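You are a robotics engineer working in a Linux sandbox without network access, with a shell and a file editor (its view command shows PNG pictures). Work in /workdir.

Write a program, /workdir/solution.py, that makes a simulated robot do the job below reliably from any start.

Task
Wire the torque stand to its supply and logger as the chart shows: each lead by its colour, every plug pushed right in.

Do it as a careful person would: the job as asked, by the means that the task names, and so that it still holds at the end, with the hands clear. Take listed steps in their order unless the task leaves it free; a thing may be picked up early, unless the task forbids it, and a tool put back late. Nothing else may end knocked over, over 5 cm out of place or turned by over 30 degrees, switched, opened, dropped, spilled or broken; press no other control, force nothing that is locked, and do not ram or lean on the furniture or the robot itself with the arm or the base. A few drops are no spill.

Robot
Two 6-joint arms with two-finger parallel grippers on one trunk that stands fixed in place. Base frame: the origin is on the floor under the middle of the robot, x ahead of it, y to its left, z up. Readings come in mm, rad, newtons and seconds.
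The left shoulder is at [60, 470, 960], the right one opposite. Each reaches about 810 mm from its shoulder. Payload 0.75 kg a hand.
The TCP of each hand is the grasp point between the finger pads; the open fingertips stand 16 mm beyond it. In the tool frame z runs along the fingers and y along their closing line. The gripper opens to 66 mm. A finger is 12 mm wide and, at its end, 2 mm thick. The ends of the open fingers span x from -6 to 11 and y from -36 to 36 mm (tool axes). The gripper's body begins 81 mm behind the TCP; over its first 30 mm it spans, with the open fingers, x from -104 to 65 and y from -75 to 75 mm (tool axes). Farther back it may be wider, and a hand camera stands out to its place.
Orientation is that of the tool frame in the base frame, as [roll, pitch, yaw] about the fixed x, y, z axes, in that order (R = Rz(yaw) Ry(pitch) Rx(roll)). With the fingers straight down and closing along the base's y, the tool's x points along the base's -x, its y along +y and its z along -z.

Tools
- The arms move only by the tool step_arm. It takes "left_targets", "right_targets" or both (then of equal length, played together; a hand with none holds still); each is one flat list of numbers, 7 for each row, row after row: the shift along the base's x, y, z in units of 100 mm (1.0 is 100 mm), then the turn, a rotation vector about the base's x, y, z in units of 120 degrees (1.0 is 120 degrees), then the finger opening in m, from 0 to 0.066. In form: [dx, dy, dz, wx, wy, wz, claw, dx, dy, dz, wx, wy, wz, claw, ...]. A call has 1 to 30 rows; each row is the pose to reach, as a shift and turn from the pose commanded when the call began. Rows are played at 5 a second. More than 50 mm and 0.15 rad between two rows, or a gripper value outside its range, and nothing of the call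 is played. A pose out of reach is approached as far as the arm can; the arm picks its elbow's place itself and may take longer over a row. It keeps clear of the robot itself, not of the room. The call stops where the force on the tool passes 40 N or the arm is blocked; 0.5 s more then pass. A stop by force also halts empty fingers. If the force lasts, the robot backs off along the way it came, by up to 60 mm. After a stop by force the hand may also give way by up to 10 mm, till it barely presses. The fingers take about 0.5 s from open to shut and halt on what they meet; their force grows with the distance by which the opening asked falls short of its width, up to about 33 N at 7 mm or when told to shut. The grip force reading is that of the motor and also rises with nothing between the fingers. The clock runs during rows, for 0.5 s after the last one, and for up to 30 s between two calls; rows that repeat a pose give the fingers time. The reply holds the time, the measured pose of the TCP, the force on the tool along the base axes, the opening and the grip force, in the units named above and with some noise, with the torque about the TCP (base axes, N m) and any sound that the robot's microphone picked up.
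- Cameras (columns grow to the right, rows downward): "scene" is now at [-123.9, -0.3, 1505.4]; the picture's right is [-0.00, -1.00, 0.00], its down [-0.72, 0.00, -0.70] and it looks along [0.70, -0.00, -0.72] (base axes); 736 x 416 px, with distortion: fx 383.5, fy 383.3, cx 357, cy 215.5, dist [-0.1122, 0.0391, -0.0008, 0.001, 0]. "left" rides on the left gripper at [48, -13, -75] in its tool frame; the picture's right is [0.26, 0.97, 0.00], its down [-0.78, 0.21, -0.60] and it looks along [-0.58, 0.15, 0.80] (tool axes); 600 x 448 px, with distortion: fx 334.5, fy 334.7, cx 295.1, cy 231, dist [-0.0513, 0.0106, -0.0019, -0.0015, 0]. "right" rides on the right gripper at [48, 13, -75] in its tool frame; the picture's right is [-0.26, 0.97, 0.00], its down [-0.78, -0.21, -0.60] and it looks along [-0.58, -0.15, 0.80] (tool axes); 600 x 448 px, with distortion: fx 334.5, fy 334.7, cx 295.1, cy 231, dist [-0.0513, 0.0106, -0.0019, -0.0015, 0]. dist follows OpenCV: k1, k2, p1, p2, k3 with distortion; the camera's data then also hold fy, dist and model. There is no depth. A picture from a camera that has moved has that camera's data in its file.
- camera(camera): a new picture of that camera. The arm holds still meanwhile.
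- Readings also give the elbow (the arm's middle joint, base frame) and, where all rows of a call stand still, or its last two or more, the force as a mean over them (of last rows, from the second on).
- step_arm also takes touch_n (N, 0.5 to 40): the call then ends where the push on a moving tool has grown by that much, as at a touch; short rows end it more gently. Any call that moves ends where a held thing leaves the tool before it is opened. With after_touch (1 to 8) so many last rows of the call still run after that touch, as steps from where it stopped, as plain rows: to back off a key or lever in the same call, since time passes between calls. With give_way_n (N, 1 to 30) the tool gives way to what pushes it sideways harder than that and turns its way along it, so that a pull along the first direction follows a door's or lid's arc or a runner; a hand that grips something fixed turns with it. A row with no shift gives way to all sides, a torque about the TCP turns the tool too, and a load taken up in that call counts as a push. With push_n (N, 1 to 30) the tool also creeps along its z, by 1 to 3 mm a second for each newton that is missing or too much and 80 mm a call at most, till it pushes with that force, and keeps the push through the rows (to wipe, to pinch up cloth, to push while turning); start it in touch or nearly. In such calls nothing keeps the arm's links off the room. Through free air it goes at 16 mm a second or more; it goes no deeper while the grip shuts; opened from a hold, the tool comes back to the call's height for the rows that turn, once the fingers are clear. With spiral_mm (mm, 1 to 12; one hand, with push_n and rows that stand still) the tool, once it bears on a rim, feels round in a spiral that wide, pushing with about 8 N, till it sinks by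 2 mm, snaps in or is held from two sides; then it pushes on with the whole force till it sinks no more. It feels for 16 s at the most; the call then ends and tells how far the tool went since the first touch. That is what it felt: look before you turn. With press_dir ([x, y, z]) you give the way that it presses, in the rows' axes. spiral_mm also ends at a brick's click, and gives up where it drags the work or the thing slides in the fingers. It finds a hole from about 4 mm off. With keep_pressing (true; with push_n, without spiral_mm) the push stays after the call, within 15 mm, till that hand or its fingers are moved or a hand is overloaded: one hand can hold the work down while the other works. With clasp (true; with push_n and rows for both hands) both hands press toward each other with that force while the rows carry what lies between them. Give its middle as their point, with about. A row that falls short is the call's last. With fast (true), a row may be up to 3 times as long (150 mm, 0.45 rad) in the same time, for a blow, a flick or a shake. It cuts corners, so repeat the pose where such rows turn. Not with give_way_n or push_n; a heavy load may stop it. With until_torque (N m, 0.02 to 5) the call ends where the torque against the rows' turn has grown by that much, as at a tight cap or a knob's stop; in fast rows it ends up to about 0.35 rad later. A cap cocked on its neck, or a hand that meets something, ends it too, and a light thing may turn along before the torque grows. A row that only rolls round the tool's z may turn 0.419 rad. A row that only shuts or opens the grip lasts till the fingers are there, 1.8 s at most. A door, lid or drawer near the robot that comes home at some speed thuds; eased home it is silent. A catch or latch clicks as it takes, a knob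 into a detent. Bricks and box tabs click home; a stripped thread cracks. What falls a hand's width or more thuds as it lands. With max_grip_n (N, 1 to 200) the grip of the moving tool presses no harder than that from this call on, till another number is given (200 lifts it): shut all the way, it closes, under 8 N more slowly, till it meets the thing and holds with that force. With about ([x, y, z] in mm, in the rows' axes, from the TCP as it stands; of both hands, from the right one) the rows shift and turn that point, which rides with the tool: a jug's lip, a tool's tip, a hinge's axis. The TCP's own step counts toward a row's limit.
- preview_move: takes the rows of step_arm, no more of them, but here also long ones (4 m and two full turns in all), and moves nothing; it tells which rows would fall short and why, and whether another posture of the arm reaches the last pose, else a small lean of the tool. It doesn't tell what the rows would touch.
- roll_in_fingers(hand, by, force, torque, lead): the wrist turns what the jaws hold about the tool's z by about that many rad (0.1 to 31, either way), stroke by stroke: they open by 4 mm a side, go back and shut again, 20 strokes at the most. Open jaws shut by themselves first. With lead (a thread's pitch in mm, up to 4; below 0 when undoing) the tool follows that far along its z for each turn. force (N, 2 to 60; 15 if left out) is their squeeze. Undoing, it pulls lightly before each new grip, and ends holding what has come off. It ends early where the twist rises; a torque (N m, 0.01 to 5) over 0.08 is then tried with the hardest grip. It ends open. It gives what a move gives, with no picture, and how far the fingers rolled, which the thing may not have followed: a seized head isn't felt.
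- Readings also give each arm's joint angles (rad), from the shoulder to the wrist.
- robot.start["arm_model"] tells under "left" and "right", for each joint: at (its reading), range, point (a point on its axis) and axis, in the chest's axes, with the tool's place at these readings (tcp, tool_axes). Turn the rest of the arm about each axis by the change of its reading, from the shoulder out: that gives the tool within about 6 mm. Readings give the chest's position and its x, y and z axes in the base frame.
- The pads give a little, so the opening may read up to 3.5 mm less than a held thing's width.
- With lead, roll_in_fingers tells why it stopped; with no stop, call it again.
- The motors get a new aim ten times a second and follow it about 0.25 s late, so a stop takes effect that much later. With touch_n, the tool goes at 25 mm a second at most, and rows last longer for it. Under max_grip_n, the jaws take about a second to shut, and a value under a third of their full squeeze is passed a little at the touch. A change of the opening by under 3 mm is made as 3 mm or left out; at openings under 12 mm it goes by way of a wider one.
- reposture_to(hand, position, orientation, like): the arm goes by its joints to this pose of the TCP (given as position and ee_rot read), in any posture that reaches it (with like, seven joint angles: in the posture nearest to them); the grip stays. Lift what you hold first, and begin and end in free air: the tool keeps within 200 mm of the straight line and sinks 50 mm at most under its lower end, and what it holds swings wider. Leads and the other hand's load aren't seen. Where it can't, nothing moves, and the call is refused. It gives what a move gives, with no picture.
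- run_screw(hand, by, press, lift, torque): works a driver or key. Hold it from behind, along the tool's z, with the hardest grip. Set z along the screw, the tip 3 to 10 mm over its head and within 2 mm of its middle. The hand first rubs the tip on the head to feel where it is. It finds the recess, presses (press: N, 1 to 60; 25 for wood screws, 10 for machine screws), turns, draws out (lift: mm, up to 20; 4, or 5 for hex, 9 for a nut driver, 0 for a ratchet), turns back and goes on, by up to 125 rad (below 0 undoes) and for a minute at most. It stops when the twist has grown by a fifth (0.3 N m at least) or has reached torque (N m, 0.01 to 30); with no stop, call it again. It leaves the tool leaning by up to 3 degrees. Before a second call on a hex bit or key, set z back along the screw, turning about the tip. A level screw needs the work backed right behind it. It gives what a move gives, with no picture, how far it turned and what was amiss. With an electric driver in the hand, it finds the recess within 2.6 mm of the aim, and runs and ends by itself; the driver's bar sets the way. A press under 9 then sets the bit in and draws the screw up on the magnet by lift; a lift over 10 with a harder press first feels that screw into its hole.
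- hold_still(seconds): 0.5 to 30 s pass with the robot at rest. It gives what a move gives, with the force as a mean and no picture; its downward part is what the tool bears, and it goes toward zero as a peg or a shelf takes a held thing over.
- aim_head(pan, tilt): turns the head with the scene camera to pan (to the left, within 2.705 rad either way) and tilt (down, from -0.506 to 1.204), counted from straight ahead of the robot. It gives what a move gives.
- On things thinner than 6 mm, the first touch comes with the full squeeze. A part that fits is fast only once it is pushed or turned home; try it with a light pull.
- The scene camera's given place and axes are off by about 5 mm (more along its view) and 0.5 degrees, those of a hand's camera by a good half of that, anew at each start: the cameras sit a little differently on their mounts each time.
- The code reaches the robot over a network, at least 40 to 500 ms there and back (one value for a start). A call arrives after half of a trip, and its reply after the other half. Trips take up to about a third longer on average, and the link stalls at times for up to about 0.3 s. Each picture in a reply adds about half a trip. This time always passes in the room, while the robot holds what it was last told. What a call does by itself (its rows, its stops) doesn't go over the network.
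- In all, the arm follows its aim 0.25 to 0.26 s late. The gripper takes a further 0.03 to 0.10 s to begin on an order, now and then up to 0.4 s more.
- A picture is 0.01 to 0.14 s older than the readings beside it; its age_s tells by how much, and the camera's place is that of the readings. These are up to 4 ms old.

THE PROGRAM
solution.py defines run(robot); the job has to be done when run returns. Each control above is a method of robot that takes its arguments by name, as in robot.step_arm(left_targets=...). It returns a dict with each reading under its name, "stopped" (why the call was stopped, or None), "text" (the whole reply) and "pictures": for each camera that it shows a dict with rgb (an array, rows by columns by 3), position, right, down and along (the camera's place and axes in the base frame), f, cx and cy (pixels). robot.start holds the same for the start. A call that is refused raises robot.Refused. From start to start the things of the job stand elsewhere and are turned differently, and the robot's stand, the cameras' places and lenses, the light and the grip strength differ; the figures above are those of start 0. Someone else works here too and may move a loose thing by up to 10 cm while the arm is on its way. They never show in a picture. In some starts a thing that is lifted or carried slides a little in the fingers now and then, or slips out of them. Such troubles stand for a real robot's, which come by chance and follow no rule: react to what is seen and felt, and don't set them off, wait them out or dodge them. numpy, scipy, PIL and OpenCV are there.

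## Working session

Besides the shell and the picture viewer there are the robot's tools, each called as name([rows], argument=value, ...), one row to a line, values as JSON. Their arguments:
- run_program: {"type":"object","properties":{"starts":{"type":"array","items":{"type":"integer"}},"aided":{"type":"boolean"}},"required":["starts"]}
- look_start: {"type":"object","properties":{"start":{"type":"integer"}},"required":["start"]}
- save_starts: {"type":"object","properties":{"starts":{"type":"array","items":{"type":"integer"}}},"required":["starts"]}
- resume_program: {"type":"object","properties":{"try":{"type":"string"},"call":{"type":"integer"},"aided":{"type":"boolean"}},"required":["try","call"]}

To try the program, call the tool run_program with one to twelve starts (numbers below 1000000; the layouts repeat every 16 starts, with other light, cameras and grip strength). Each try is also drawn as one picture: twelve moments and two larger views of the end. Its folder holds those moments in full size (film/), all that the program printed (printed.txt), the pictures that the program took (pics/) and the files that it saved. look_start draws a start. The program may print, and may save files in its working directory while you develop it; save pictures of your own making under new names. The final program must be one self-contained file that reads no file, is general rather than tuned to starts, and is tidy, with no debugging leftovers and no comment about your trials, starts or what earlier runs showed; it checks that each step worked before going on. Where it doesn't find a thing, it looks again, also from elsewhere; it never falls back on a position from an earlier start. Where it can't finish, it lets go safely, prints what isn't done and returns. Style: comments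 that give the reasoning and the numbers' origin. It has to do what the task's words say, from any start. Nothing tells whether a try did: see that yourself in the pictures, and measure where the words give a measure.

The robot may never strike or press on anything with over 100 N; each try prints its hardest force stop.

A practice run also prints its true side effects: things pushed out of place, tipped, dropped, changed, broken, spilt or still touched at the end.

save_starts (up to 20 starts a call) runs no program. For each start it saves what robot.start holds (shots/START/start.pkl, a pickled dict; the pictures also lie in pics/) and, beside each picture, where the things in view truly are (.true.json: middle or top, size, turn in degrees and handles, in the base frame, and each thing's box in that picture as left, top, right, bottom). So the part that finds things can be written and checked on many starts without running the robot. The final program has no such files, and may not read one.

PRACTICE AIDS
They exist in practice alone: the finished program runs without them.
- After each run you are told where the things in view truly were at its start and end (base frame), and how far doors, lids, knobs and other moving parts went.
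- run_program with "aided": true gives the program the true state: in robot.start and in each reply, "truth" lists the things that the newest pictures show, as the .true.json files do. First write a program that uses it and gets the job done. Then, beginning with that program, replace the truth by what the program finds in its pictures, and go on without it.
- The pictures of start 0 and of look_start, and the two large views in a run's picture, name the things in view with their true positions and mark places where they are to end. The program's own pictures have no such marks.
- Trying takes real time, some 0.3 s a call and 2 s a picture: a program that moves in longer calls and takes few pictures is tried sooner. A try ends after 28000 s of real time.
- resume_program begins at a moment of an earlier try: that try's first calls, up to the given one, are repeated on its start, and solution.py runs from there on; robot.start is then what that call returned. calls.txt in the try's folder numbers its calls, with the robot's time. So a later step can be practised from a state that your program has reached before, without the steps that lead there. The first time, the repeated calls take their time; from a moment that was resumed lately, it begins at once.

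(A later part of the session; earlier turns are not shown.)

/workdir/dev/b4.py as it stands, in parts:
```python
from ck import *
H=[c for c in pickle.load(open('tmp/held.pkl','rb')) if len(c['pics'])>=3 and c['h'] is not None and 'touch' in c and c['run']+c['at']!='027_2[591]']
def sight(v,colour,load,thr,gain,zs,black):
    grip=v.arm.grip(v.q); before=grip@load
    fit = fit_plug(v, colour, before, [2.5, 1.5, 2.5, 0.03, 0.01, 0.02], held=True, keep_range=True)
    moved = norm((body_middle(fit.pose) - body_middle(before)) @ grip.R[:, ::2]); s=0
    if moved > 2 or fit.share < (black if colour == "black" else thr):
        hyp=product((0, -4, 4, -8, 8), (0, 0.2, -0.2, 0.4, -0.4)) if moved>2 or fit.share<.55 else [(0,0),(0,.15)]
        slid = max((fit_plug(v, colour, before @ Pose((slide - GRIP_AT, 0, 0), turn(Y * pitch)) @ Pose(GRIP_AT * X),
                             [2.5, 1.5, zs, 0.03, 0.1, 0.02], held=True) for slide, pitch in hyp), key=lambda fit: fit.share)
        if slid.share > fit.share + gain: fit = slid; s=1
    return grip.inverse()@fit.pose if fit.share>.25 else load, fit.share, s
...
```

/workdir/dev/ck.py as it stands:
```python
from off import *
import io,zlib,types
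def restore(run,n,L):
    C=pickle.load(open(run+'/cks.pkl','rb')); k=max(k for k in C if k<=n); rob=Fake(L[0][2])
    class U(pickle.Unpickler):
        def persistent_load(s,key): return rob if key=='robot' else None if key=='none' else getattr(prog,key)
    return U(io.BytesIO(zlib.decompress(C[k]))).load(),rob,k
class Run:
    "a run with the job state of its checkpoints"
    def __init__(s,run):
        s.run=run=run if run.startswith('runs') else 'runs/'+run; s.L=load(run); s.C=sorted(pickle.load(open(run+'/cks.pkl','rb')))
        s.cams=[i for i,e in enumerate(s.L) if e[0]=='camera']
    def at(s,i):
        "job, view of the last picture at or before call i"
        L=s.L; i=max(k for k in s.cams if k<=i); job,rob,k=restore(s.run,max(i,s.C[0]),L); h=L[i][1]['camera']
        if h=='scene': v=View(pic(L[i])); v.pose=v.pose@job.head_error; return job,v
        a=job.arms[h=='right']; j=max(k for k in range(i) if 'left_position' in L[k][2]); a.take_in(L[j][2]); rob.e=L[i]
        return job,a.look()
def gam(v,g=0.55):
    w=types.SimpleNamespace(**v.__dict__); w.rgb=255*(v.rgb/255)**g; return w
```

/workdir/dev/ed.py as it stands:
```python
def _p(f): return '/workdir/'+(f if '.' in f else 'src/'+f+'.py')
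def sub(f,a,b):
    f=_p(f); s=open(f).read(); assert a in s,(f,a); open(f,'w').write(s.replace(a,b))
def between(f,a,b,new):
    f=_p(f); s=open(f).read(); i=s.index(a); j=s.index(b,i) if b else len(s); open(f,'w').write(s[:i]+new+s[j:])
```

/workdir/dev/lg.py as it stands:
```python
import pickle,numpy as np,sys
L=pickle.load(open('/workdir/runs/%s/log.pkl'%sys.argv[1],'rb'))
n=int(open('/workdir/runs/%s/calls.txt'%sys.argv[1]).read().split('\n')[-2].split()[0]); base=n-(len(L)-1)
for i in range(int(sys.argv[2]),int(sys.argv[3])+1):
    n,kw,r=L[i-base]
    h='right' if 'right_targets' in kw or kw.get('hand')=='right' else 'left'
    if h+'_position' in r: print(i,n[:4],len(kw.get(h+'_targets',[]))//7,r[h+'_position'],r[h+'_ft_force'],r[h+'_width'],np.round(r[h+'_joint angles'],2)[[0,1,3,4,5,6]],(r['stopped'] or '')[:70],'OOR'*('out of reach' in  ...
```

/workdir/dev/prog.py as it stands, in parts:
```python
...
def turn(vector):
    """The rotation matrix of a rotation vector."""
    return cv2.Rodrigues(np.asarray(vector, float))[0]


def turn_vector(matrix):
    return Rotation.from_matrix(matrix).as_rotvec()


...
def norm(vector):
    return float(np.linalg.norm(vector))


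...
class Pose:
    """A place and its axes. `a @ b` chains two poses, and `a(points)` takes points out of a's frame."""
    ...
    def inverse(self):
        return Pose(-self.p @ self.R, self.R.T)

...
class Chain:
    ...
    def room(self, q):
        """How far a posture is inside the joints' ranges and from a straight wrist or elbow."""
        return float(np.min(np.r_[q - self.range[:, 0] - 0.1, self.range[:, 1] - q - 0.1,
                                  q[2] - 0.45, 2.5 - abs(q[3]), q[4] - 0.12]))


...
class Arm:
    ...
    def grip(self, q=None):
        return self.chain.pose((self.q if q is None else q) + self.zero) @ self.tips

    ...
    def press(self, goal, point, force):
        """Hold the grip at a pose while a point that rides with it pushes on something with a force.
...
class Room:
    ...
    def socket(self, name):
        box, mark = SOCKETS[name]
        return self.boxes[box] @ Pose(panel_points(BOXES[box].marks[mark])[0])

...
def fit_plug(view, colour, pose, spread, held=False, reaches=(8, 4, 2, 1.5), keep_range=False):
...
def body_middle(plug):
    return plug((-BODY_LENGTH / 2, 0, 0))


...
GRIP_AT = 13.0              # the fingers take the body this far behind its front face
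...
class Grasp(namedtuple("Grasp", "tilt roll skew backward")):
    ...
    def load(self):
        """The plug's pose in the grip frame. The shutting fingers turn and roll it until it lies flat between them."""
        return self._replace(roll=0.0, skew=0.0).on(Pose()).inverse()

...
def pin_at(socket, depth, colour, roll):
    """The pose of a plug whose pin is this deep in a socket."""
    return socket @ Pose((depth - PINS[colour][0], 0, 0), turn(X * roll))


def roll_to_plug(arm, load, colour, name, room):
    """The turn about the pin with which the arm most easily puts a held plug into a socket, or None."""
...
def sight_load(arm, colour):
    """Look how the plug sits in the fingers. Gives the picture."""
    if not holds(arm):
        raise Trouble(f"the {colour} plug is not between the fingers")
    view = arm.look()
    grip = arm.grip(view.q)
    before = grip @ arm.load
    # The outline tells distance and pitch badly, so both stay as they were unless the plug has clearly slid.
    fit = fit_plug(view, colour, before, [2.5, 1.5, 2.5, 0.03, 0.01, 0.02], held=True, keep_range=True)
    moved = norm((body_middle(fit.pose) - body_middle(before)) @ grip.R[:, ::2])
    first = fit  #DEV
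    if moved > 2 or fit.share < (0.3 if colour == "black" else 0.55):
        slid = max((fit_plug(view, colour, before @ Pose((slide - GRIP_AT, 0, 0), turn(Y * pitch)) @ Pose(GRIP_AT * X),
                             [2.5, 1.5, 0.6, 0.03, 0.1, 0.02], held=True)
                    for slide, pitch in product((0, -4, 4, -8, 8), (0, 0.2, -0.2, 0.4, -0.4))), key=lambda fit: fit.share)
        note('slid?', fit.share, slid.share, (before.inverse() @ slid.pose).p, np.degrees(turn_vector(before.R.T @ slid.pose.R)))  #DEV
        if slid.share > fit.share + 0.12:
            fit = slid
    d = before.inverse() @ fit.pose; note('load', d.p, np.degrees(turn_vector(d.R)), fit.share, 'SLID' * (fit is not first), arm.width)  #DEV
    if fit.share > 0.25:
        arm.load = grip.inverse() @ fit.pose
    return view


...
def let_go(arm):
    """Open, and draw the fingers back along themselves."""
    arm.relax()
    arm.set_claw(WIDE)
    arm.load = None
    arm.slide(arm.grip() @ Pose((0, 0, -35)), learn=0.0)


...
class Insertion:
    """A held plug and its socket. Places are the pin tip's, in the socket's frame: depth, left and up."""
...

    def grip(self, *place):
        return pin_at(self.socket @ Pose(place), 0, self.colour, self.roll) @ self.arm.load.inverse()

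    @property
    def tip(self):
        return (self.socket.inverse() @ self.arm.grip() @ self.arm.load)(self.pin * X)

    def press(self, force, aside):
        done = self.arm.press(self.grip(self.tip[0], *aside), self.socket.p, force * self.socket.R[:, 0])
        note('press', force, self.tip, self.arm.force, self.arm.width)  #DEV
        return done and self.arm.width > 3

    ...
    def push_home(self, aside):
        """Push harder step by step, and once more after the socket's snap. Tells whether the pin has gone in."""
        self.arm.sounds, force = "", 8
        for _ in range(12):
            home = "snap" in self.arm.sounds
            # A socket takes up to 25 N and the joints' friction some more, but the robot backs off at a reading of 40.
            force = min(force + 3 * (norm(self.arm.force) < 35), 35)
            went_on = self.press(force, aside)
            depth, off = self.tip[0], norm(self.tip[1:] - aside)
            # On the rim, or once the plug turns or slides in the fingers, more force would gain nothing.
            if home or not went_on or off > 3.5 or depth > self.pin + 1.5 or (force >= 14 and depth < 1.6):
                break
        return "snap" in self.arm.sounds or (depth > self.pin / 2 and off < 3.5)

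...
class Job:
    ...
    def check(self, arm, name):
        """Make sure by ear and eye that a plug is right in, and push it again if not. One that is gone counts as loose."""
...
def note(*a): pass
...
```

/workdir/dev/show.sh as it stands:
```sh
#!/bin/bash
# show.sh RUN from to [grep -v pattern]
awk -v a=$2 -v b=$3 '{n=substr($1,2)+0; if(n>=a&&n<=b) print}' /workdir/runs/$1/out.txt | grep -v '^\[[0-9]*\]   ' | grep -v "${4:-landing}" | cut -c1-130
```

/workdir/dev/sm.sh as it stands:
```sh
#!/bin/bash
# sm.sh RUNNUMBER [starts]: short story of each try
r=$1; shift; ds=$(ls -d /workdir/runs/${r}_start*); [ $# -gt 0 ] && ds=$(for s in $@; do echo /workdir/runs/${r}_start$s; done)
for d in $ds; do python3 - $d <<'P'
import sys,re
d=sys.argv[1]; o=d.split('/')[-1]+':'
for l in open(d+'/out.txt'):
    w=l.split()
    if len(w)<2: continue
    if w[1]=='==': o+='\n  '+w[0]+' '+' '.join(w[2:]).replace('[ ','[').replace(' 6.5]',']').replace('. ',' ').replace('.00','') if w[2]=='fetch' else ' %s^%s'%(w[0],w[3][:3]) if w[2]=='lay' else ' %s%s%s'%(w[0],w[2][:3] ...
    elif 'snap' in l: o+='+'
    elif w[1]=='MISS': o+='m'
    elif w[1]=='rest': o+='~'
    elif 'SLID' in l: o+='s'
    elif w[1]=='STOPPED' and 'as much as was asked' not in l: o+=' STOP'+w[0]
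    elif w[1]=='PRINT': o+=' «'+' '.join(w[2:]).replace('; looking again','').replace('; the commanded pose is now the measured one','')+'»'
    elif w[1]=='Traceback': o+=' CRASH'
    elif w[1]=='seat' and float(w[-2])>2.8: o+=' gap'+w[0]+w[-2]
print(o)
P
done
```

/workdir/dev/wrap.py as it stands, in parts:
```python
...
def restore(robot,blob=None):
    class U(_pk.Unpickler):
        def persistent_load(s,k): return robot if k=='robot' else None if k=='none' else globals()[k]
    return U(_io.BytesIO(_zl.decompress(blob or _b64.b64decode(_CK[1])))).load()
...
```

View /workdir/tmp/a.png

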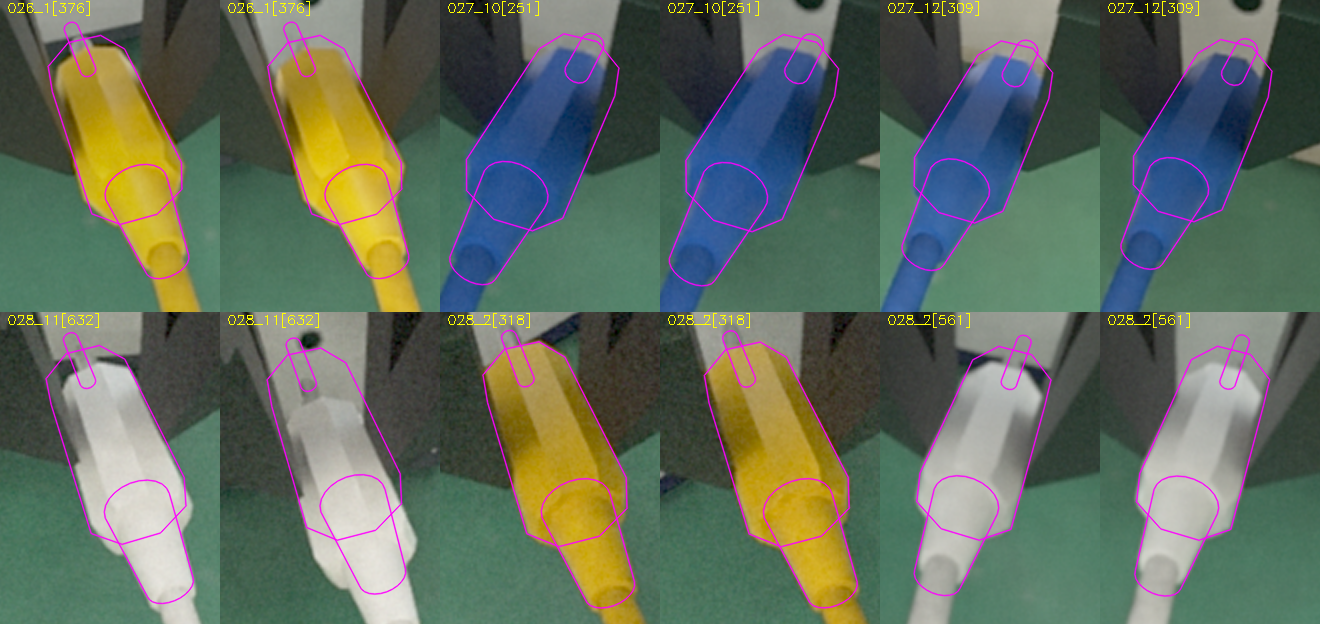

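```bash
cd /workdir; export PYTHONPATH=$PYTHONPATH:dev; sed -i "s/c\['run'\]+c\['at'\]!='027_2\[591\]'/c['run']+c['at'] not in ('027_2[591]','028_11[632]')/; s/\[2.5, 1.5, zs, 0.03, 0.1, 0.02\]/[2.5, 1.5, *zs]/" dev/b4.py; (python3 dev/b4.py '[(.9,.1,(.6,.03,.1,.02),.25),(.9,.1,(1.5,.1,.15,.02),.25)]' > /tmp/o1 &  python3 dev/b4.py '[(.9,.1,(1.5,.15,.15,.04),.25),(.9,.06,(1.,.1,.1,.02),.25)]' > /tmp/o2; wait); cat /tmp/o1 /tmp/o2
```

```text
(0.9, 0.1, (0.6, 0.03, 0.1, 0.02), 0.25)
   black 24 mean [-1.25 -0.12  0.25 -0.55  0.    0.24] sd [0.97 0.47 0.71 1.12 0.2 ] slope 0.30
   blue 24 mean [ 0.67 -0.12  0.45  0.86  0.62  2.36] sd [0.52 0.3  0.33 0.37 2.9 ] slope -0.23
   yellow 24 mean [0.01 0.3  0.36 0.37 0.5  0.92] sd [0.54 0.38 0.57 0.62 2.81] slope -0.11
   red 22 mean [ 0.78 -0.27  0.43  0.94  0.77  1.24] sd [0.58 0.18 0.38 0.47 1.11] slope -0.15
   white 22 mean [-0.21  0.24  0.11 -0.02  0.55 -0.18] sd [0.34 0.43 0.8  0.82 4.77] slope -0.29
(0.9, 0.1, (1.5, 0.1, 0.15, 0.02), 0.25)
   black 24 mean [-1.25 -0.12  0.25 -0.55  0.    0.24] sd [0.97 0.47 0.71 1.12 0.2 ] slope 0.30
   blue 24 mean [ 0.71 -0.13  0.42  0.83  0.62  2.26] sd [0.56 0.28 0.33 0.34 2.88] slope -0.27
   yellow 24 mean [-0.02  0.31  0.38  0.37  0.46  0.98] sd [0.52 0.36 0.53 0.6  2.77] slope -0.02
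   red 22 mean [ 0.79 -0.26  0.41  0.93  0.77  1.21] sd [0.54 0.2  0.38 0.44 1.05] slope -0.19
   white 22 mean [ 0.09  0.28 -0.03  0.02  0.64 -0.82] sd [0.62 0.4  1.23 1.2  5.2 ] slope -0.54
(0.9, 0.1, (1.5, 0.15, 0.15, 0.04), 0.25)
   black 24 mean [-1.25 -0.12  0.25 -0.55  0.    0.24] sd [0.97 0.47 0.71 1.12 0.2 ] slope 0.30
   blue 24 mean [ 0.69 -0.13  0.4   0.81  0.58  2.26] sd [0.64 0.28 0.3  0.36 2.87] slope -0.20
   yellow 24 mean [-0.03  0.31  0.38  0.36  0.46  0.98] sd [0.52 0.37 0.53 0.6  2.79] slope -0.02
   red 22 mean [ 0.77 -0.26  0.39  0.89  0.73  1.12] sd [0.48 0.21 0.36 0.46 0.81] slope -0.05
   white 22 mean [-0.14  0.27  0.18  0.1   0.55 -0.14] sd [0.4  0.45 0.86 0.93 4.22] slope 0.27
(0.9, 0.06, (1.0, 0.1, 0.1, 0.02), 0.25)
   black 24 mean [-1.25 -0.13  0.28 -0.5   0.04  0.39] sd [0.97 0.47 0.74 1.12 0.75] slope 0.26
   blue 24 mean [ 0.69 -0.13  0.43  0.83  0.92  2.26] sd [0.47 0.26 0.29 0.27 2.92] slope -0.32
   yellow 24 mean [0.02 0.31 0.39 0.4  0.67 1.  ] sd [0.45 0.36 0.53 0.57 2.85] slope -0.10
   red 22 mean [ 0.85 -0.29  0.45  1.    1.    1.29] sd [0.56 0.2  0.35 0.35 0.97] slope -0.32
   white 22 mean [-0.02  0.27  0.16  0.13  0.68 -0.43] sd [0.53 0.42 0.83 0.77 4.88] slope -0.70
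```

```bash
cd /workdir/dev; cat > /tmp/e.py <<'E'
from ed import *
between('85_hand','''    # The outline tells distance and pitch badly''','''    d = before.inverse() @ fit.pose; note''','''    # The outline tells distance and pitch weakly, so both stay as they were unless another pose fits clearly better.
    # Of a black plug less than half shows against the black fingers, so that one has to have slid a good deal.
    fit = fit_plug(view, colour, before, [2.5, 1.5, 2.5, 0.03, 0.01, 0.02], held=True, keep_range=True)
    first = fit  #DEV
    moved = norm((body_middle(fit.pose) - body_middle(before)) @ grip.R[:, ::2])
    if moved > 2 or fit.share < (0.25 if colour == "black" else 0.55):
        slips = product((0, -4, 4, -8, 8), (0, 0.2, -0.2, 0.4, -0.4))
    else:
        slips = [] if colour == "black" else [(0, 0), (0, 0.15)]
    to_beat = fit.share + 0.12
    for slide, pitch in slips:
        guess = before @ Pose((slide - GRIP_AT, 0, 0), turn(Y * pitch)) @ Pose(GRIP_AT * X)
        other = fit_plug(view, colour, guess, [2.5, 1.5, 0.6, 0.1, 0.1, 0.02], held=True)
        if other.share > to_beat:
            fit, to_beat = other, other.share
    fit is first or note('slid?', first.share, fit.share)  #DEV
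''')
sub('85_hand',"'SLID' * (fit is not first)","'SLID' * (fit is not first and (norm(d.p) > 3 or norm(turn_vector(d.R)) > .1 or colour == 'black'))")
sub('85_hand','''    def grip(self, *place):
        return pin_at(self.socket @ Pose(place), 0, self.colour, self.roll) @ self.arm.load.inverse()
''','''    def grip(self, depth, left, up, rock=0 * X):
        return pin_at(self.socket @ Pose((0, left, up), turn(rock)), depth, self.colour, self.roll) @ self.arm.load.inverse()
''')
sub('85_hand','''    def press(self, force, aside):
        done = self.arm.press(self.grip(self.tip[0], *aside), self.socket.p, force * self.socket.R[:, 0])
        note('press', force, self.tip, self.arm.force, self.arm.width)  #DEV
''','''    def press(self, force, aside, rock=0 * X):
        done = self.arm.press(self.grip(self.tip[0], *aside, rock), self.socket.p, force * self.socket.R[:, 0])
        note('press', force, self.tip, self.arm.force, self.arm.width, *[np.degrees(turn_vector((self.arm.grip() @ self.grip(0, 0, 0).inverse()).R))] * bool(rock.any()))  #DEV
''')
sub('85_hand','''        for _ in range(12):
            home = "snap" in self.arm.sounds
''','''        for count in range(16):
            home = "snap" in self.arm.sounds
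''')
sub('85_hand','''            force = min(force + 3 * (norm(self.arm.force) < 35), 35)
            went_on = self.press(force, aside)
''','''            force = min(force + 3 * (norm(self.arm.force) < 30), 35)
            # A pin that is a few degrees askew jams at the socket's catch, so the later pushes rock it round.
            rock = 0.08 * (count > 5 and not home) * turn(X * (count - 6) * np.pi / 2) @ Y
            went_on = self.press(force, aside, rock)
''')
E
PYTHONPATH=$PYTHONPATH:. python3 /tmp/e.py; cat > a.py <<'E'
def run(robot):
    job=restore(robot); room=job.room; arm=job.arms[1]; name='LOGGER CH 1'; colour='black'
    roll = roll_to_plug(arm, arm.load, colour, name, room)
    Insertion(arm, colour, name, roll, room).run()
    room.filled[name] = colour
    let_go(arm)
    job.check(arm, name)
E
cd ..; cat dev/build.py | head -30; python3 dev/build.py a.py 028_start11:199
```

```text
import sys, glob, re, pickle, base64
# build.py [dev files...] [run:call] -> solution.py;   lines ending in "#DEV" are dropped from the final file
parts=sorted(glob.glob('/workdir/src/*.py'))
txt=''.join(open(p).read() for p in parts).rstrip()+'\n'
open('/workdir/dev/prog.py','w').write(txt+'\ndef note(*a): pass\ndef checkpoint(*a): pass\n')
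args=sys.argv[1:]; ck=''
if args==['final']: open('/workdir/solution.py','w').write(''.join(l for l in txt.splitlines(True) if not l.rstrip().endswith('#DEV')))
elif args:
    if ':' in args[-1]:
        run,n=args.pop().split(':'); C=pickle.load(open(f'/workdir/runs/{run}/cks.pkl','rb'))
        if int(n) not in C: sys.exit('checkpoints: %s'%sorted(C))
        ck='_CK=(%d,%r)\n'%(int(n),base64.b64encode(C[int(n)]))
    open('/workdir/solution.py','w').write(txt+'\n'+ck+''.join(open('/workdir/dev/'+f).read()+'\n' for f in [a for a in args if a!='dev']+['wrap.py']))
```

resume_program(try="028_start11", call=199)

```text
start 11: the program ran to its end; ended at 535 s after 28 calls; force stops 0; side effects: none; picture: runs/029_start11/film.png
truly, at the start (base frame, mm): red lead middle [299.0, 395.0, 743.0]; red plug middle [263.0, 268.0, 746.0], turned -7.0 degrees; red plug middle [301.0, 263.0, 746.0], turned -7.0 degrees; blue lead middle [395.0, 203.0, 743.0]; blue plug middle [347.0, 85.0, 746.0], turned -33.0 degrees; blue plug middle [379.0, 65.0, 746.0], turned -33.0 degrees; black lead middle [318.0, -9.0, 742.0]; black plug middle [283.0, 154.0, 746.0], turned 6.0 degrees; black plug middle [321.0, 158.0, 746.0], turned 6.0 degrees; yellow lead middle [367.0, -311.0, 743.0]; yellow plug middle [330.0, -187.0, 746.0], turned 8.0 degrees; yellow plug middle [368.0, -181.0, 746.0], turned 8.0 degrees; white lead middle [302.0, -402.0, 743.0]; white plug middle [268.0, -272.0, 746.0], turned 6.0 degrees; white plug middle [306.0, -268.0, 746.0], turned 6.0 degrees
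truly, at the end (base frame, mm): red lead middle [503.0, 538.0, 743.0]; red plug middle [374.0, 470.0, 746.0], turned -46.0 degrees; red plug middle [451.0, 422.0, 746.0], turned -55.0 degrees; blue lead middle [307.0, 464.0, 743.0]; blue plug middle [272.0, 338.0, 746.0], turned -18.0 degrees; blue plug middle [332.0, 324.0, 746.0], turned -15.0 degrees; black lead middle [288.0, 0.0, 756.0]; black plug middle [412.0, 200.0, 782.0], turned -90.0 degrees; black plug middle [412.0, -200.0, 782.0], turned -90.0 degrees; yellow lead middle [300.0, -487.0, 743.0]; yellow plug middle [257.0, -357.0, 746.0], turned 5.0 degrees; yellow plug middle [330.0, -361.0, 746.0], turned 3.0 degrees; white lead middle [509.0, -545.0, 743.0]; white plug middle [389.0, -465.0, 746.0], turned 44.0 degrees; white plug middle [431.0, -459.0, 746.0], turned 71.0 degrees
```

```bash
cd /workdir; dev/show.sh 029_start11 189 292 "step" | cut -c1-110 | sed 's/  */ /g'
```

```text
[201] load [-0.15 -0.14 -0.21] [-0.36 -0.05 0.01] 0.40 11.90
[203] load [ 0.02 -0.02 0.01] [-0.41 0.12 0.03] 0.36 11.90
[203] marks [ 0.48 -0.3 ] [ 0.3 -0.22]
[208] press 7 [-0.17 6.73 -0.87] [-12.03 -3.19 3.5 ] 11.90
[208] RANGE -0.37
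[215] press 7 [ 1.45 -0.42 -0.93] [-7.26 -1.15 -0.05] 11.90
[216] press 11 [ 2.74 -0.62 -1.13] [-8.25 -1.44 -1.69] 11.90
[217] press 14 [ 3.82 -0.56 -1.09] [-11.81 -0.73 -2.32] 11.90
[218] press 17 [ 6.86 -0.83 -0.47] [-10.56 0.93 -4.84] 11.90
[219] press 20 [ 8.44 -0.84 -0.22] [-17.96 -0.62 -0.59] 11.90
[220] press 23 [ 9.06 -0.73 -0.56] [-23.14 -0.66 0.55] 11.90
[221] press 26 [ 9.35 -0.7 -0.62] [-26.92 -1.87 -0.12] 11.90
[222] TEXT heard: snap
[222] press 29 [13.18 -0.35 -1.24] [-24.37 0.12 -3.48] 11.90 [-0.26 4.5 0.44]
[223] press 32 [18.56 -0.38 1.25] [-32.89 2.76 -0.25] 11.90
[227] seat LOGGER CH 1 0.77 0.92
[227] real 97.73 cpu 2.17
```

```bash
cd /workdir/dev; cat > /tmp/e.py <<'E'
from ed import *
sub('85_hand','force = min(force + 3 * (norm(self.arm.force) < 30), 35)','force = min(force + 3 * (norm(self.arm.force) < 31), 26 if home else 35)')
E
PYTHONPATH=$PYTHONPATH:. python3 /tmp/e.py; cd ..; python3 dev/build.py dev
```

```text
(no output)
```

run_program(starts=[48,52,54,56,57,61,62])

```text
start 48: the program ran to its end; ended at 1176 s after 624 calls; force stops 0; side effects: none; picture: runs/030_start48/film.png
truly, at the start (base frame, mm): red lead middle [357.0, 430.0, 743.0]; red plug middle [374.0, 298.0, 746.0], turned 16.0 degrees; red plug middle [411.0, 309.0, 746.0], turned 16.0 degrees; blue lead middle [491.0, 354.0, 743.0]; blue plug middle [439.0, 232.0, 746.0], turned -26.0 degrees; blue plug middle [473.0, 216.0, 746.0], turned -26.0 degrees; black lead middle [395.0, -9.0, 742.0]; black plug middle [432.0, 109.0, 746.0], turned 32.0 degrees; black plug middle [465.0, 128.0, 746.0], turned 32.0 degrees; yellow lead middle [447.0, -124.0, 743.0]; yellow plug middle [421.0, 3.0, 746.0], turned 3.0 degrees; yellow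 plug middle [459.0, 5.0, 746.0], turned 3.0 degrees; white lead middle [416.0, -304.0, 743.0]; white plug middle [365.0, -180.0, 746.0], turned 14.0 degrees; white plug middle [402.0, -171.0, 746.0], turned 14.0 degrees
truly, at the end (base frame, mm): red lead middle [394.0, 250.0, 761.0]; red plug middle [510.0, 131.0, 782.0], turned 90.0 degrees; red plug middle [510.0, 370.0, 782.0], turned 90.0 degrees; blue lead middle [389.0, 186.0, 758.0]; blue plug middle [509.0, 77.0, 782.0], turned 89.0 degrees; blue plug middle [509.0, 310.0, 781.0], turned 91.0 degrees; black lead middle [399.0, 66.0, 756.0]; black plug middle [512.0, 250.0, 782.0], turned -90.0 degrees; black plug middle [512.0, -150.0, 782.0], turned -90.0 degrees; yellow lead middle [394.0, -119.0, 758.0]; yellow plug middle [512.0, -31.0, 782.0], turned -90.0 degrees; yellow plug middle [512.0, -210.0, 782.0], turned -90.0 degrees; white lead middle [406.0, -124.0, 762.0]; white plug middle [512.0, 23.0, 782.0], turned -90.0 degrees; white plug middle [512.0, -270.0, 782.0], turned -90.0 degrees
all five leads are wired

start 52: the program ran to its end; ended at 1475 s after 692 calls; force stops 0; side effects: none; picture: runs/030_start52/film.png
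truly, at the start (base frame, mm): red lead middle [331.0, 461.0, 743.0]; red plug middle [319.0, 329.0, 746.0], turned 3.0 degrees; red plug middle [356.0, 331.0, 746.0], turned 3.0 degrees; blue lead middle [429.0, 393.0, 743.0]; blue plug middle [405.0, 258.0, 746.0], turned -2.0 degrees; blue plug middle [443.0, 256.0, 746.0], turned -2.0 degrees; black lead middle [362.0, 72.0, 742.0]; black plug middle [310.0, 231.0, 746.0], turned 12.0 degrees; black plug middle [348.0, 239.0, 746.0], turned 12.0 degrees; yellow lead middle [442.0, -258.0, 743.0]; yellow plug middle [388.0, -148.0, 746.0], turned 31.0 degrees; yellow plug middle [420.0, -128.0, 746.0], turned 31.0 degrees; white lead middle [340.0, -354.0, 743.0]; white plug middle [322.0, -221.0, 746.0], turned 0.0 degrees; white plug middle [360.0, -221.0, 746.0], turned 0.0 degrees
truly, at the end (base frame, mm): red lead middle [344.0, 255.0, 763.0]; red plug middle [460.0, 131.0, 782.0], turned 90.0 degrees; red plug middle [459.0, 370.0, 782.0], turned 89.0 degrees; blue lead middle [338.0, 193.0, 759.0]; blue plug middle [459.0, 77.0, 782.0], turned 89.0 degrees; blue plug middle [459.0, 310.0, 782.0], turned 91.0 degrees; black lead middle [396.0, 51.0, 757.0]; black plug middle [462.0, 250.0, 782.0], turned -89.0 degrees; black plug middle [462.0, -150.0, 782.0], turned -91.0 degrees; yellow lead middle [343.0, -115.0, 763.0]; yellow plug middle [462.0, -31.0, 782.0], turned -90.0 degrees; yellow plug middle [462.0, -210.0, 782.0], turned -90.0 degrees; white lead middle [326.0, -78.0, 753.0]; white plug middle [462.0, 23.0, 782.0], turned -89.0 degrees; white plug middle [418.0, -223.0, 746.0], turned -128.0 degrees
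dev: stopped after troubles

start 54: the program ran to its end; ended at 1263 s after 688 calls; force stops 0; side effects: none; picture: runs/030_start54/film.png
truly, at the start (base frame, mm): red lead middle [454.0, 379.0, 744.0]; red plug middle [379.0, 269.0, 746.0], turned -26.0 degrees; red plug middle [414.0, 252.0, 747.0], turned -26.0 degrees; blue lead middle [443.0, 276.0, 744.0]; blue plug middle [438.0, 138.0, 746.0], turned 35.0 degrees; blue plug middle [469.0, 159.0, 746.0], turned 35.0 degrees; black lead middle [388.0, -20.0, 742.0]; black plug middle [344.0, 141.0, 746.0], turned 8.0 degrees; black plug middle [382.0, 147.0, 746.0], turned 8.0 degrees; yellow lead middle [447.0, -233.0, 743.0]; yellow plug middle [433.0, -103.0, 746.0], turned -6.0 degrees; yellow plug middle [471.0, -107.0, 746.0], turned -6.0 degrees; white lead middle [411.0, -367.0, 743.0]; white plug middle [373.0, -238.0, 746.0], turned 8.0 degrees; white plug middle [411.0, -232.0, 746.0], turned 8.0 degrees
truly, at the end (base frame, mm): red lead middle [395.0, 202.0, 760.0]; red plug middle [509.0, 81.0, 782.0], turned 89.0 degrees; red plug middle [509.0, 320.0, 782.0], turned 90.0 degrees; blue lead middle [473.0, 180.0, 775.0]; blue plug middle [510.0, 27.0, 782.0], turned 90.0 degrees; blue plug middle [509.0, 260.0, 783.0], turned 89.0 degrees; black lead middle [388.0, 1.0, 756.0]; black plug middle [512.0, 200.0, 782.0], turned -89.0 degrees; black plug middle [512.0, -200.0, 782.0], turned -90.0 degrees; yellow lead middle [393.0, -173.0, 761.0]; yellow plug middle [512.0, -81.0, 782.0], turned -90.0 degrees; yellow plug middle [512.0, -260.0, 782.0], turned -90.0 degrees; white lead middle [406.0, -172.0, 763.0]; white plug middle [512.0, -27.0, 782.0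], turned -90.0 degrees; white plug middle [512.0, -320.0, 782.0], turned -90.0 degrees
all five leads are wired

start 56: the program ran to its end; ended at 1049 s after 623 calls; force stops 0; side effects: none; picture: runs/030_start56/film.png
truly, at the start (base frame, mm): red lead middle [340.0, 351.0, 743.0]; red plug middle [337.0, 218.0, 746.0], turned 7.0 degrees; red plug middle [375.0, 223.0, 746.0], turned 7.0 degrees; blue lead middle [450.0, 316.0, 743.0]; blue plug middle [430.0, 180.0, 746.0], turned 0.0 degrees; blue plug middle [468.0, 180.0, 746.0], turned 0.0 degrees; black lead middle [411.0, -132.0, 742.0]; black plug middle [440.0, 0.0, 746.0], turned 22.0 degrees; black plug middle [476.0, 15.0, 746.0], turned 22.0 degrees; yellow lead middle [419.0, -251.0, 743.0]; yellow plug middle [440.0, -122.0, 747.0], turned -30.0 degrees; yellow plug middle [473.0, -140.0, 746.0], turned -30.0 degrees; white lead middle [363.0, -407.0, 743.0]; white plug middle [344.0, -274.0, 746.0], turned 0.0 degrees; white plug middle [382.0, -274.0, 746.0], turned 0.0 degrees
truly, at the end (base frame, mm): red lead middle [394.0, 201.0, 760.0]; red plug middle [509.0, 81.0, 781.0], turned 89.0 degrees; red plug middle [509.0, 320.0, 782.0], turned 90.0 degrees; blue lead middle [388.0, 142.0, 758.0]; blue plug middle [509.0, 27.0, 782.0], turned 90.0 degrees; blue plug middle [509.0, 260.0, 782.0], turned 90.0 degrees; black lead middle [393.0, 8.0, 756.0]; black plug middle [512.0, 200.0, 782.0], turned -89.0 degrees; black plug middle [512.0, -200.0, 782.0], turned -90.0 degrees; yellow lead middle [394.0, -181.0, 759.0]; yellow plug middle [512.0, -81.0, 782.0], turned -90.0 degrees; yellow plug middle [512.0, -260.0, 782.0], turned -90.0 degrees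; white lead middle [406.0, -175.0, 763.0]; white plug middle [512.0, -27.0, 782.0], turned -90.0 degrees; white plug middle [512.0, -320.0, 782.0], turned -90.0 degrees
all five leads are wired

start 57: the program ran to its end; ended at 53 s after 16 calls; force stops 0; side effects: none; picture: runs/030_start57/film.png
truly, at the start (base frame, mm): red lead middle [345.0, 442.0, 743.0]; red plug middle [301.0, 318.0, 746.0], turned -11.0 degrees; red plug middle [338.0, 310.0, 746.0], turned -11.0 degrees; blue lead middle [442.0, 356.0, 743.0]; blue plug middle [416.0, 222.0, 746.0], turned -3.0 degrees; blue plug middle [453.0, 219.0, 746.0], turned -3.0 degrees; black lead middle [331.0, -16.0, 742.0]; black plug middle [350.0, 149.0, 746.0], turned -10.0 degrees; black plug middle [388.0, 143.0, 746.0], turned -10.0 degrees; yellow lead middle [442.0, -222.0, 743.0]; yellow plug middle [394.0, -104.0, 746.0], turned 18.0 degrees; yellow plug middle [430.0, -92.0, 746.0], turned 18.0 degrees; white lead middle [339.0, -293.0, 743.0]; white plug middle [298.0, -165.0, 746.0], turned 10.0 degrees; white plug middle [335.0, -158.0, 746.0], turned 10.0 degrees
truly, at the end (base frame, mm): red lead middle [345.0, 442.0, 743.0]; red plug middle [301.0, 318.0, 746.0], turned -11.0 degrees; red plug middle [338.0, 310.0, 746.0], turned -11.0 degrees; blue lead middle [442.0, 356.0, 743.0]; blue plug middle [416.0, 222.0, 746.0], turned -3.0 degrees; blue plug middle [453.0, 219.0, 746.0], turned -3.0 degrees; black lead middle [331.0, -16.0, 742.0]; black plug middle [350.0, 149.0, 746.0], turned -10.0 degrees; black plug middle [388.0, 143.0, 746.0], turned -10.0 degrees; yellow lead middle [442.0, -222.0, 743.0]; yellow plug middle [394.0, -104.0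, 746.0], turned 18.0 degrees; yellow plug middle [430.0, -92.0, 746.0], turned 18.0 degrees; white lead middle [339.0, -293.0, 743.0]; white plug middle [298.0, -165.0, 746.0], turned 10.0 degrees; white plug middle [335.0, -158.0, 746.0], turned 10.0 degrees
no clear way for the left arm
not wired: SUPPLY OUT 1, SUPPLY OUT 2, SUPPLY MON, STAND MOTOR, STAND BRAKE, STAND TORQUE, STAND SPEED, LOGGER CH 1, LOGGER CH 2, LOGGER CH 3

start 61: the program ran to its end; ended at 1463 s after 800 calls; force stops 0; side effects: none; picture: runs/030_start61/film.png
truly, at the start (base frame, mm): red lead middle [340.0, 335.0, 743.0]; red plug middle [350.0, 203.0, 746.0], turned 12.0 degrees; red plug middle [387.0, 211.0, 746.0], turned 12.0 degrees; blue lead middle [473.0, 131.0, 743.0]; blue plug middle [428.0, 3.0, 746.0], turned -16.0 degrees; blue plug middle [465.0, -8.0, 746.0], turned -16.0 degrees; black lead middle [398.0, -49.0, 742.0]; black plug middle [350.0, 104.0, 746.0], turned 25.0 degrees; black plug middle [384.0, 120.0, 746.0], turned 25.0 degrees; yellow lead middle [426.0, -314.0, 743.0]; yellow plug middle [434.0, -183.0, 746.0], turned -14.0 degrees; yellow plug middle [471.0, -193.0, 746.0], turned -14.0 degrees; white lead middle [367.0, -461.0, 743.0]; white plug middle [347.0, -329.0, 746.0], turned 0.0 degrees; white plug middle [385.0, -328.0, 746.0], turned 0.0 degrees
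truly, at the end (base frame, mm): red lead middle [394.0, 150.0, 761.0]; red plug middle [509.0, 31.0, 782.0], turned 89.0 degrees; red plug middle [510.0, 270.0, 782.0], turned 90.0 degrees; blue lead middle [388.0, 89.0, 759.0]; blue plug middle [509.0, -23.0, 782.0], turned 89.0 degrees; blue plug middle [509.0, 210.0, 782.0], turned 91.0 degrees; black lead middle [388.0, -49.0, 758.0]; black plug middle [512.0, 150.0, 782.0], turned -103.0 degrees; black plug middle [512.0, -250.0, 782.0], turned -90.0 degrees; yellow lead middle [393.0, -224.0, 759.0]; yellow plug middle [512.0, -131.0, 782.0], turned -90.0 degrees; yellow plug middle [512.0, -310.0, 782.0], turned -90.0 degrees; white lead middle [405.0, -224.0, 764.0]; white plug middle [512.0, -77.0, 782.0], turned -90.0 degrees; white plug middle [512.0, -370.0, 782.0], turned -90.0 degrees
all five leads are wired

start 62: the program ran to its end; ended at 1122 s after 644 calls; force stops 0; side effects: none; picture: runs/030_start62/film.png
truly, at the start (base frame, mm): red lead middle [337.0, 382.0, 743.0]; red plug middle [293.0, 257.0, 746.0], turned -11.0 degrees; red plug middle [331.0, 250.0, 746.0], turned -11.0 degrees; blue lead middle [421.0, 277.0, 743.0]; blue plug middle [397.0, 141.0, 746.0], turned -2.0 degrees; blue plug middle [435.0, 140.0, 746.0], turned -2.0 degrees; black lead middle [291.0, 8.0, 742.0]; black plug middle [289.0, 175.0, 746.0], turned -6.0 degrees; black plug middle [327.0, 171.0, 746.0], turned -6.0 degrees; yellow lead middle [443.0, -284.0, 743.0]; yellow plug middle [393.0, -171.0, 746.0], turned 29.0 degrees; yellow plug middle [426.0, -153.0, 746.0], turned 29.0 degrees; white lead middle [336.0, -363.0, 743.0]; white plug middle [300.0, -234.0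, 746.0], turned 8.0 degrees; white plug middle [337.0, -229.0, 746.0], turned 8.0 degrees
truly, at the end (base frame, mm): red lead middle [344.0, 201.0, 761.0]; red plug middle [459.0, 81.0, 782.0], turned 89.0 degrees; red plug middle [459.0, 320.0, 782.0], turned 90.0 degrees; blue lead middle [338.0, 142.0, 758.0]; blue plug middle [459.0, 27.0, 782.0], turned 90.0 degrees; blue plug middle [459.0, 260.0, 782.0], turned 90.0 degrees; black lead middle [337.0, 1.0, 757.0]; black plug middle [462.0, 200.0, 782.0], turned -89.0 degrees; black plug middle [462.0, -200.0, 782.0], turned -90.0 degrees; yellow lead middle [344.0, -162.0, 760.0]; yellow plug middle [462.0, -81.0, 782.0], turned -90.0 degrees; yellow plug middle [462.0, -260.0, 782.0], turned -90.0 degrees; white lead middle [355.0, -174.0, 764.0]; white plug middle [462.0, -27.0, 782.0], turned -90.0 degrees; white plug middle [462.0, -320.0, 782.0], turned -90.0 degrees
all five leads are wired
```

```bash
cd /workdir; cp -r src bak/src8; dev/sm.sh 030; cat runs/030_start57/out.txt | cut -c1-150 | tail; python3 dev/lg.py 030_start57 1 16
```

```text
030_start48: [65]^red [80]^whi [95]^blu [110]^yel [125]blaL+ [167]blaL~ [187]blaR+ [232]bluL+ [275]bluL+ [319]yelR+ [364]yelR+ [407]redL+ [448]redL~ [474]redL+ [516]whiR+ [561]whiR+ «all five leads are wired»
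030_start52: [66]^red [81]^whi [96]^blu [111]^yel [126]blaL+ [166]blaL~ [187]blaL~ [210]blaR STOP[219] «the right arm was stopped: stopped in row 5 (right hand): the held thing left the tool» [226]blaR «a cord came up with the black plug» [246]blaR+ [289]bluL+ [331]bluL+ [373]yelR+ [416]yelR+ [456]redL+ [499]redL «no red plug where one was seen»
  [507] fetch red left [-19 346 2.] 11.66 [-104 346.09 2 ] [523]redL+ [564]whiR+ [603]whiR «a cord came up with the white plug» [623]whiR «no white plug where one was seen»
  [631] fetch white left [-111 -46 2.] 87.94 [-153.58 -119.57 2 ] «the fingers missed the white cord or caught more than it»
  [644] fetch white right [-137 -56 2.] 108.17 [-137.09 -141 2 ]
  [659] fetch white right [-103 -60 2.] 78.80 [-145.58 -133.57 2 ] «the fingers missed the white cord or caught more than it» [672]whiR STOP[680] «a cord came up with the white plug» «no hold on the white cord»
030_start54: [66]^red [81]^whi [96]^blu [111]^yel [127]blaL+ [169]blaL~ [189]blaR+ [232]bluL+ [276]bluL+ [322]yelR+ [363]yelR+ [405]redL+ [447]redL~ [468]redL+ [509]whiR+ [551]whiR «a cord came up with the white plug» [569]whiR «a cord came up with the white plug» [588]whiR «a cord came up with the white plug»
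  [607] fetch white right [-109 -224 2.] 55.46 [-151.01 -150.1 2 ] [623]whiR+ «all five leads are wired»
030_start56: [62]^red [77]^whi [92]^blu [107]^yel [122]blaR+ [162]blaL gap[202]4.36+ [221]bluL+ [264]bluL+ [305]yelR+ [347]yelR+ [387]redL+ [430]redL~ [455]redL+ [496]whiR+ [537]whiR~ [560]whiR+ «all five leads are wired»
030_start57: «no clear way for the left arm» «not wired: SUPPLY OUT 1, SUPPLY OUT 2, SUPPLY MON, STAND MOTOR, STAND BRAKE, STAND TORQUE, STAND SPEED, LOGGER CH 1, LOGGER CH 2, LOGGER CH 3»
030_start61: [65]^red [80]^whi [95]^blu [110]^yel [125]blaL «a cord came up with the black plug» [145]blaR+ [192]blaL+ [231]bluL+ [275]bluL+ [316]yelR STOP[327] «the right arm was stopped: stopped in row 5 (right hand): the held thing left the tool» «the yellow plug is not in STAND SPEED» [338]yelR+ [379]yelR+ [422]redLmmmmmmmmmm «the red plug doesn't go into STAND MOTOR; laying it down again»~ [542]redLs~ [562]redLs+ [606]redL~ [627]redL+ [670]whiR+ [715]whiR «the right hand can't get at the white plug»
  [721] fetch white right [-41 -338 2.] 53.74 [-114.2 -294.8 2 ] [737]whiR+ «all five leads are wired»
030_start62: [60]^red [75]^whi [90]^blu [105]^yel [120]blaL+ [162]blaL~ [182]blaRs+ [221]bluLs+ [263]bluL+ [303]yelR+ [348]yelR+ [389]redLs+ [431]redL~ [452]redL+ [495]whiR+ [535]whiRs~ [558]whiR STOP[569] «the right arm was stopped: stopped in row 4 (right hand): the held thing left the tool» «the white plug is not in LOGGER CH 3» [580]whiR+ «all five leads are wired»
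[16] PRINT no clear way for the left arm
[16] PRINT not wired: SUPPLY OUT 1, SUPPLY OUT 2, SUPPLY MON, STAND MOTOR, STAND BRAKE, STAND TORQUE, STAND SPEED, LOGGER CH 1, LOGGER CH 2, LOGGER CH
[16] real 95.75 cpu 21.93
1 step 9 [250.1, 478.8, 1086.4] [2.8, -1.6, 2.3] 66.0 [-0.05 -0.57  2.    0.    1.69 -0.05]  
2 repo 0 [249.1, 479.7, 1081.4] [0.5, 0.6, 2.3] 66.0 [-0.05 -0.56  2.01 -0.    1.69 -0.05]  
3 step 16 [249.4, -478.5, 1092.2] [4.1, 0.7, 3.0] 66.0 [-0.07 -0.56  1.98  0.02  1.71 -0.06]  
4 repo 0 [248.9, -480.7, 1081.6] [0.0, -0.7, 3.1] 66.0 [-0.05 -0.56  2.01  0.    1.69 -0.06]  
5 aim_ 0 [249.2, 479.9, 1081.0] [0.7, -1.1, 3.5] 66.0 [-0.05 -0.56  2.01  0.    1.69 -0.05]  
7 step 24 [341.0, 387.7, 821.2] [0.2, -0.6, 0.6] 66.0 [ 0.44  0.    2.67 -1.74  0.23  2.13]  
9 step 28 [361.5, 62.1, 815.1] [-3.8, 7.6, 1.3] 66.0 [ 1.14  1.    0.9  -0.54  1.65  1.55]  
11 step 30 [374.4, 296.2, 870.1] [4.3, -0.8, -1.6] 66.0 [ 0.08  0.25  2.21  1.07  1.   -1.1 ]  
12 step 15 [419.0, 425.0, 804.5] [-3.1, -0.7, 1.5] 66.0 [-0.25  0.38  2.45  1.84  0.76 -2.25]  
14 step 30 [415.1, 451.2, 806.1] [2.5, -0.1, -4.4] 66.0 [-0.3   0.35  2.52  2.    0.74  0.74]  
15 step 23 [409.4, 470.6, 804.3] [2.7, 0.2, -2.8] 66.0 [-0.34  0.34  2.56  2.12  0.74  2.84]  
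```

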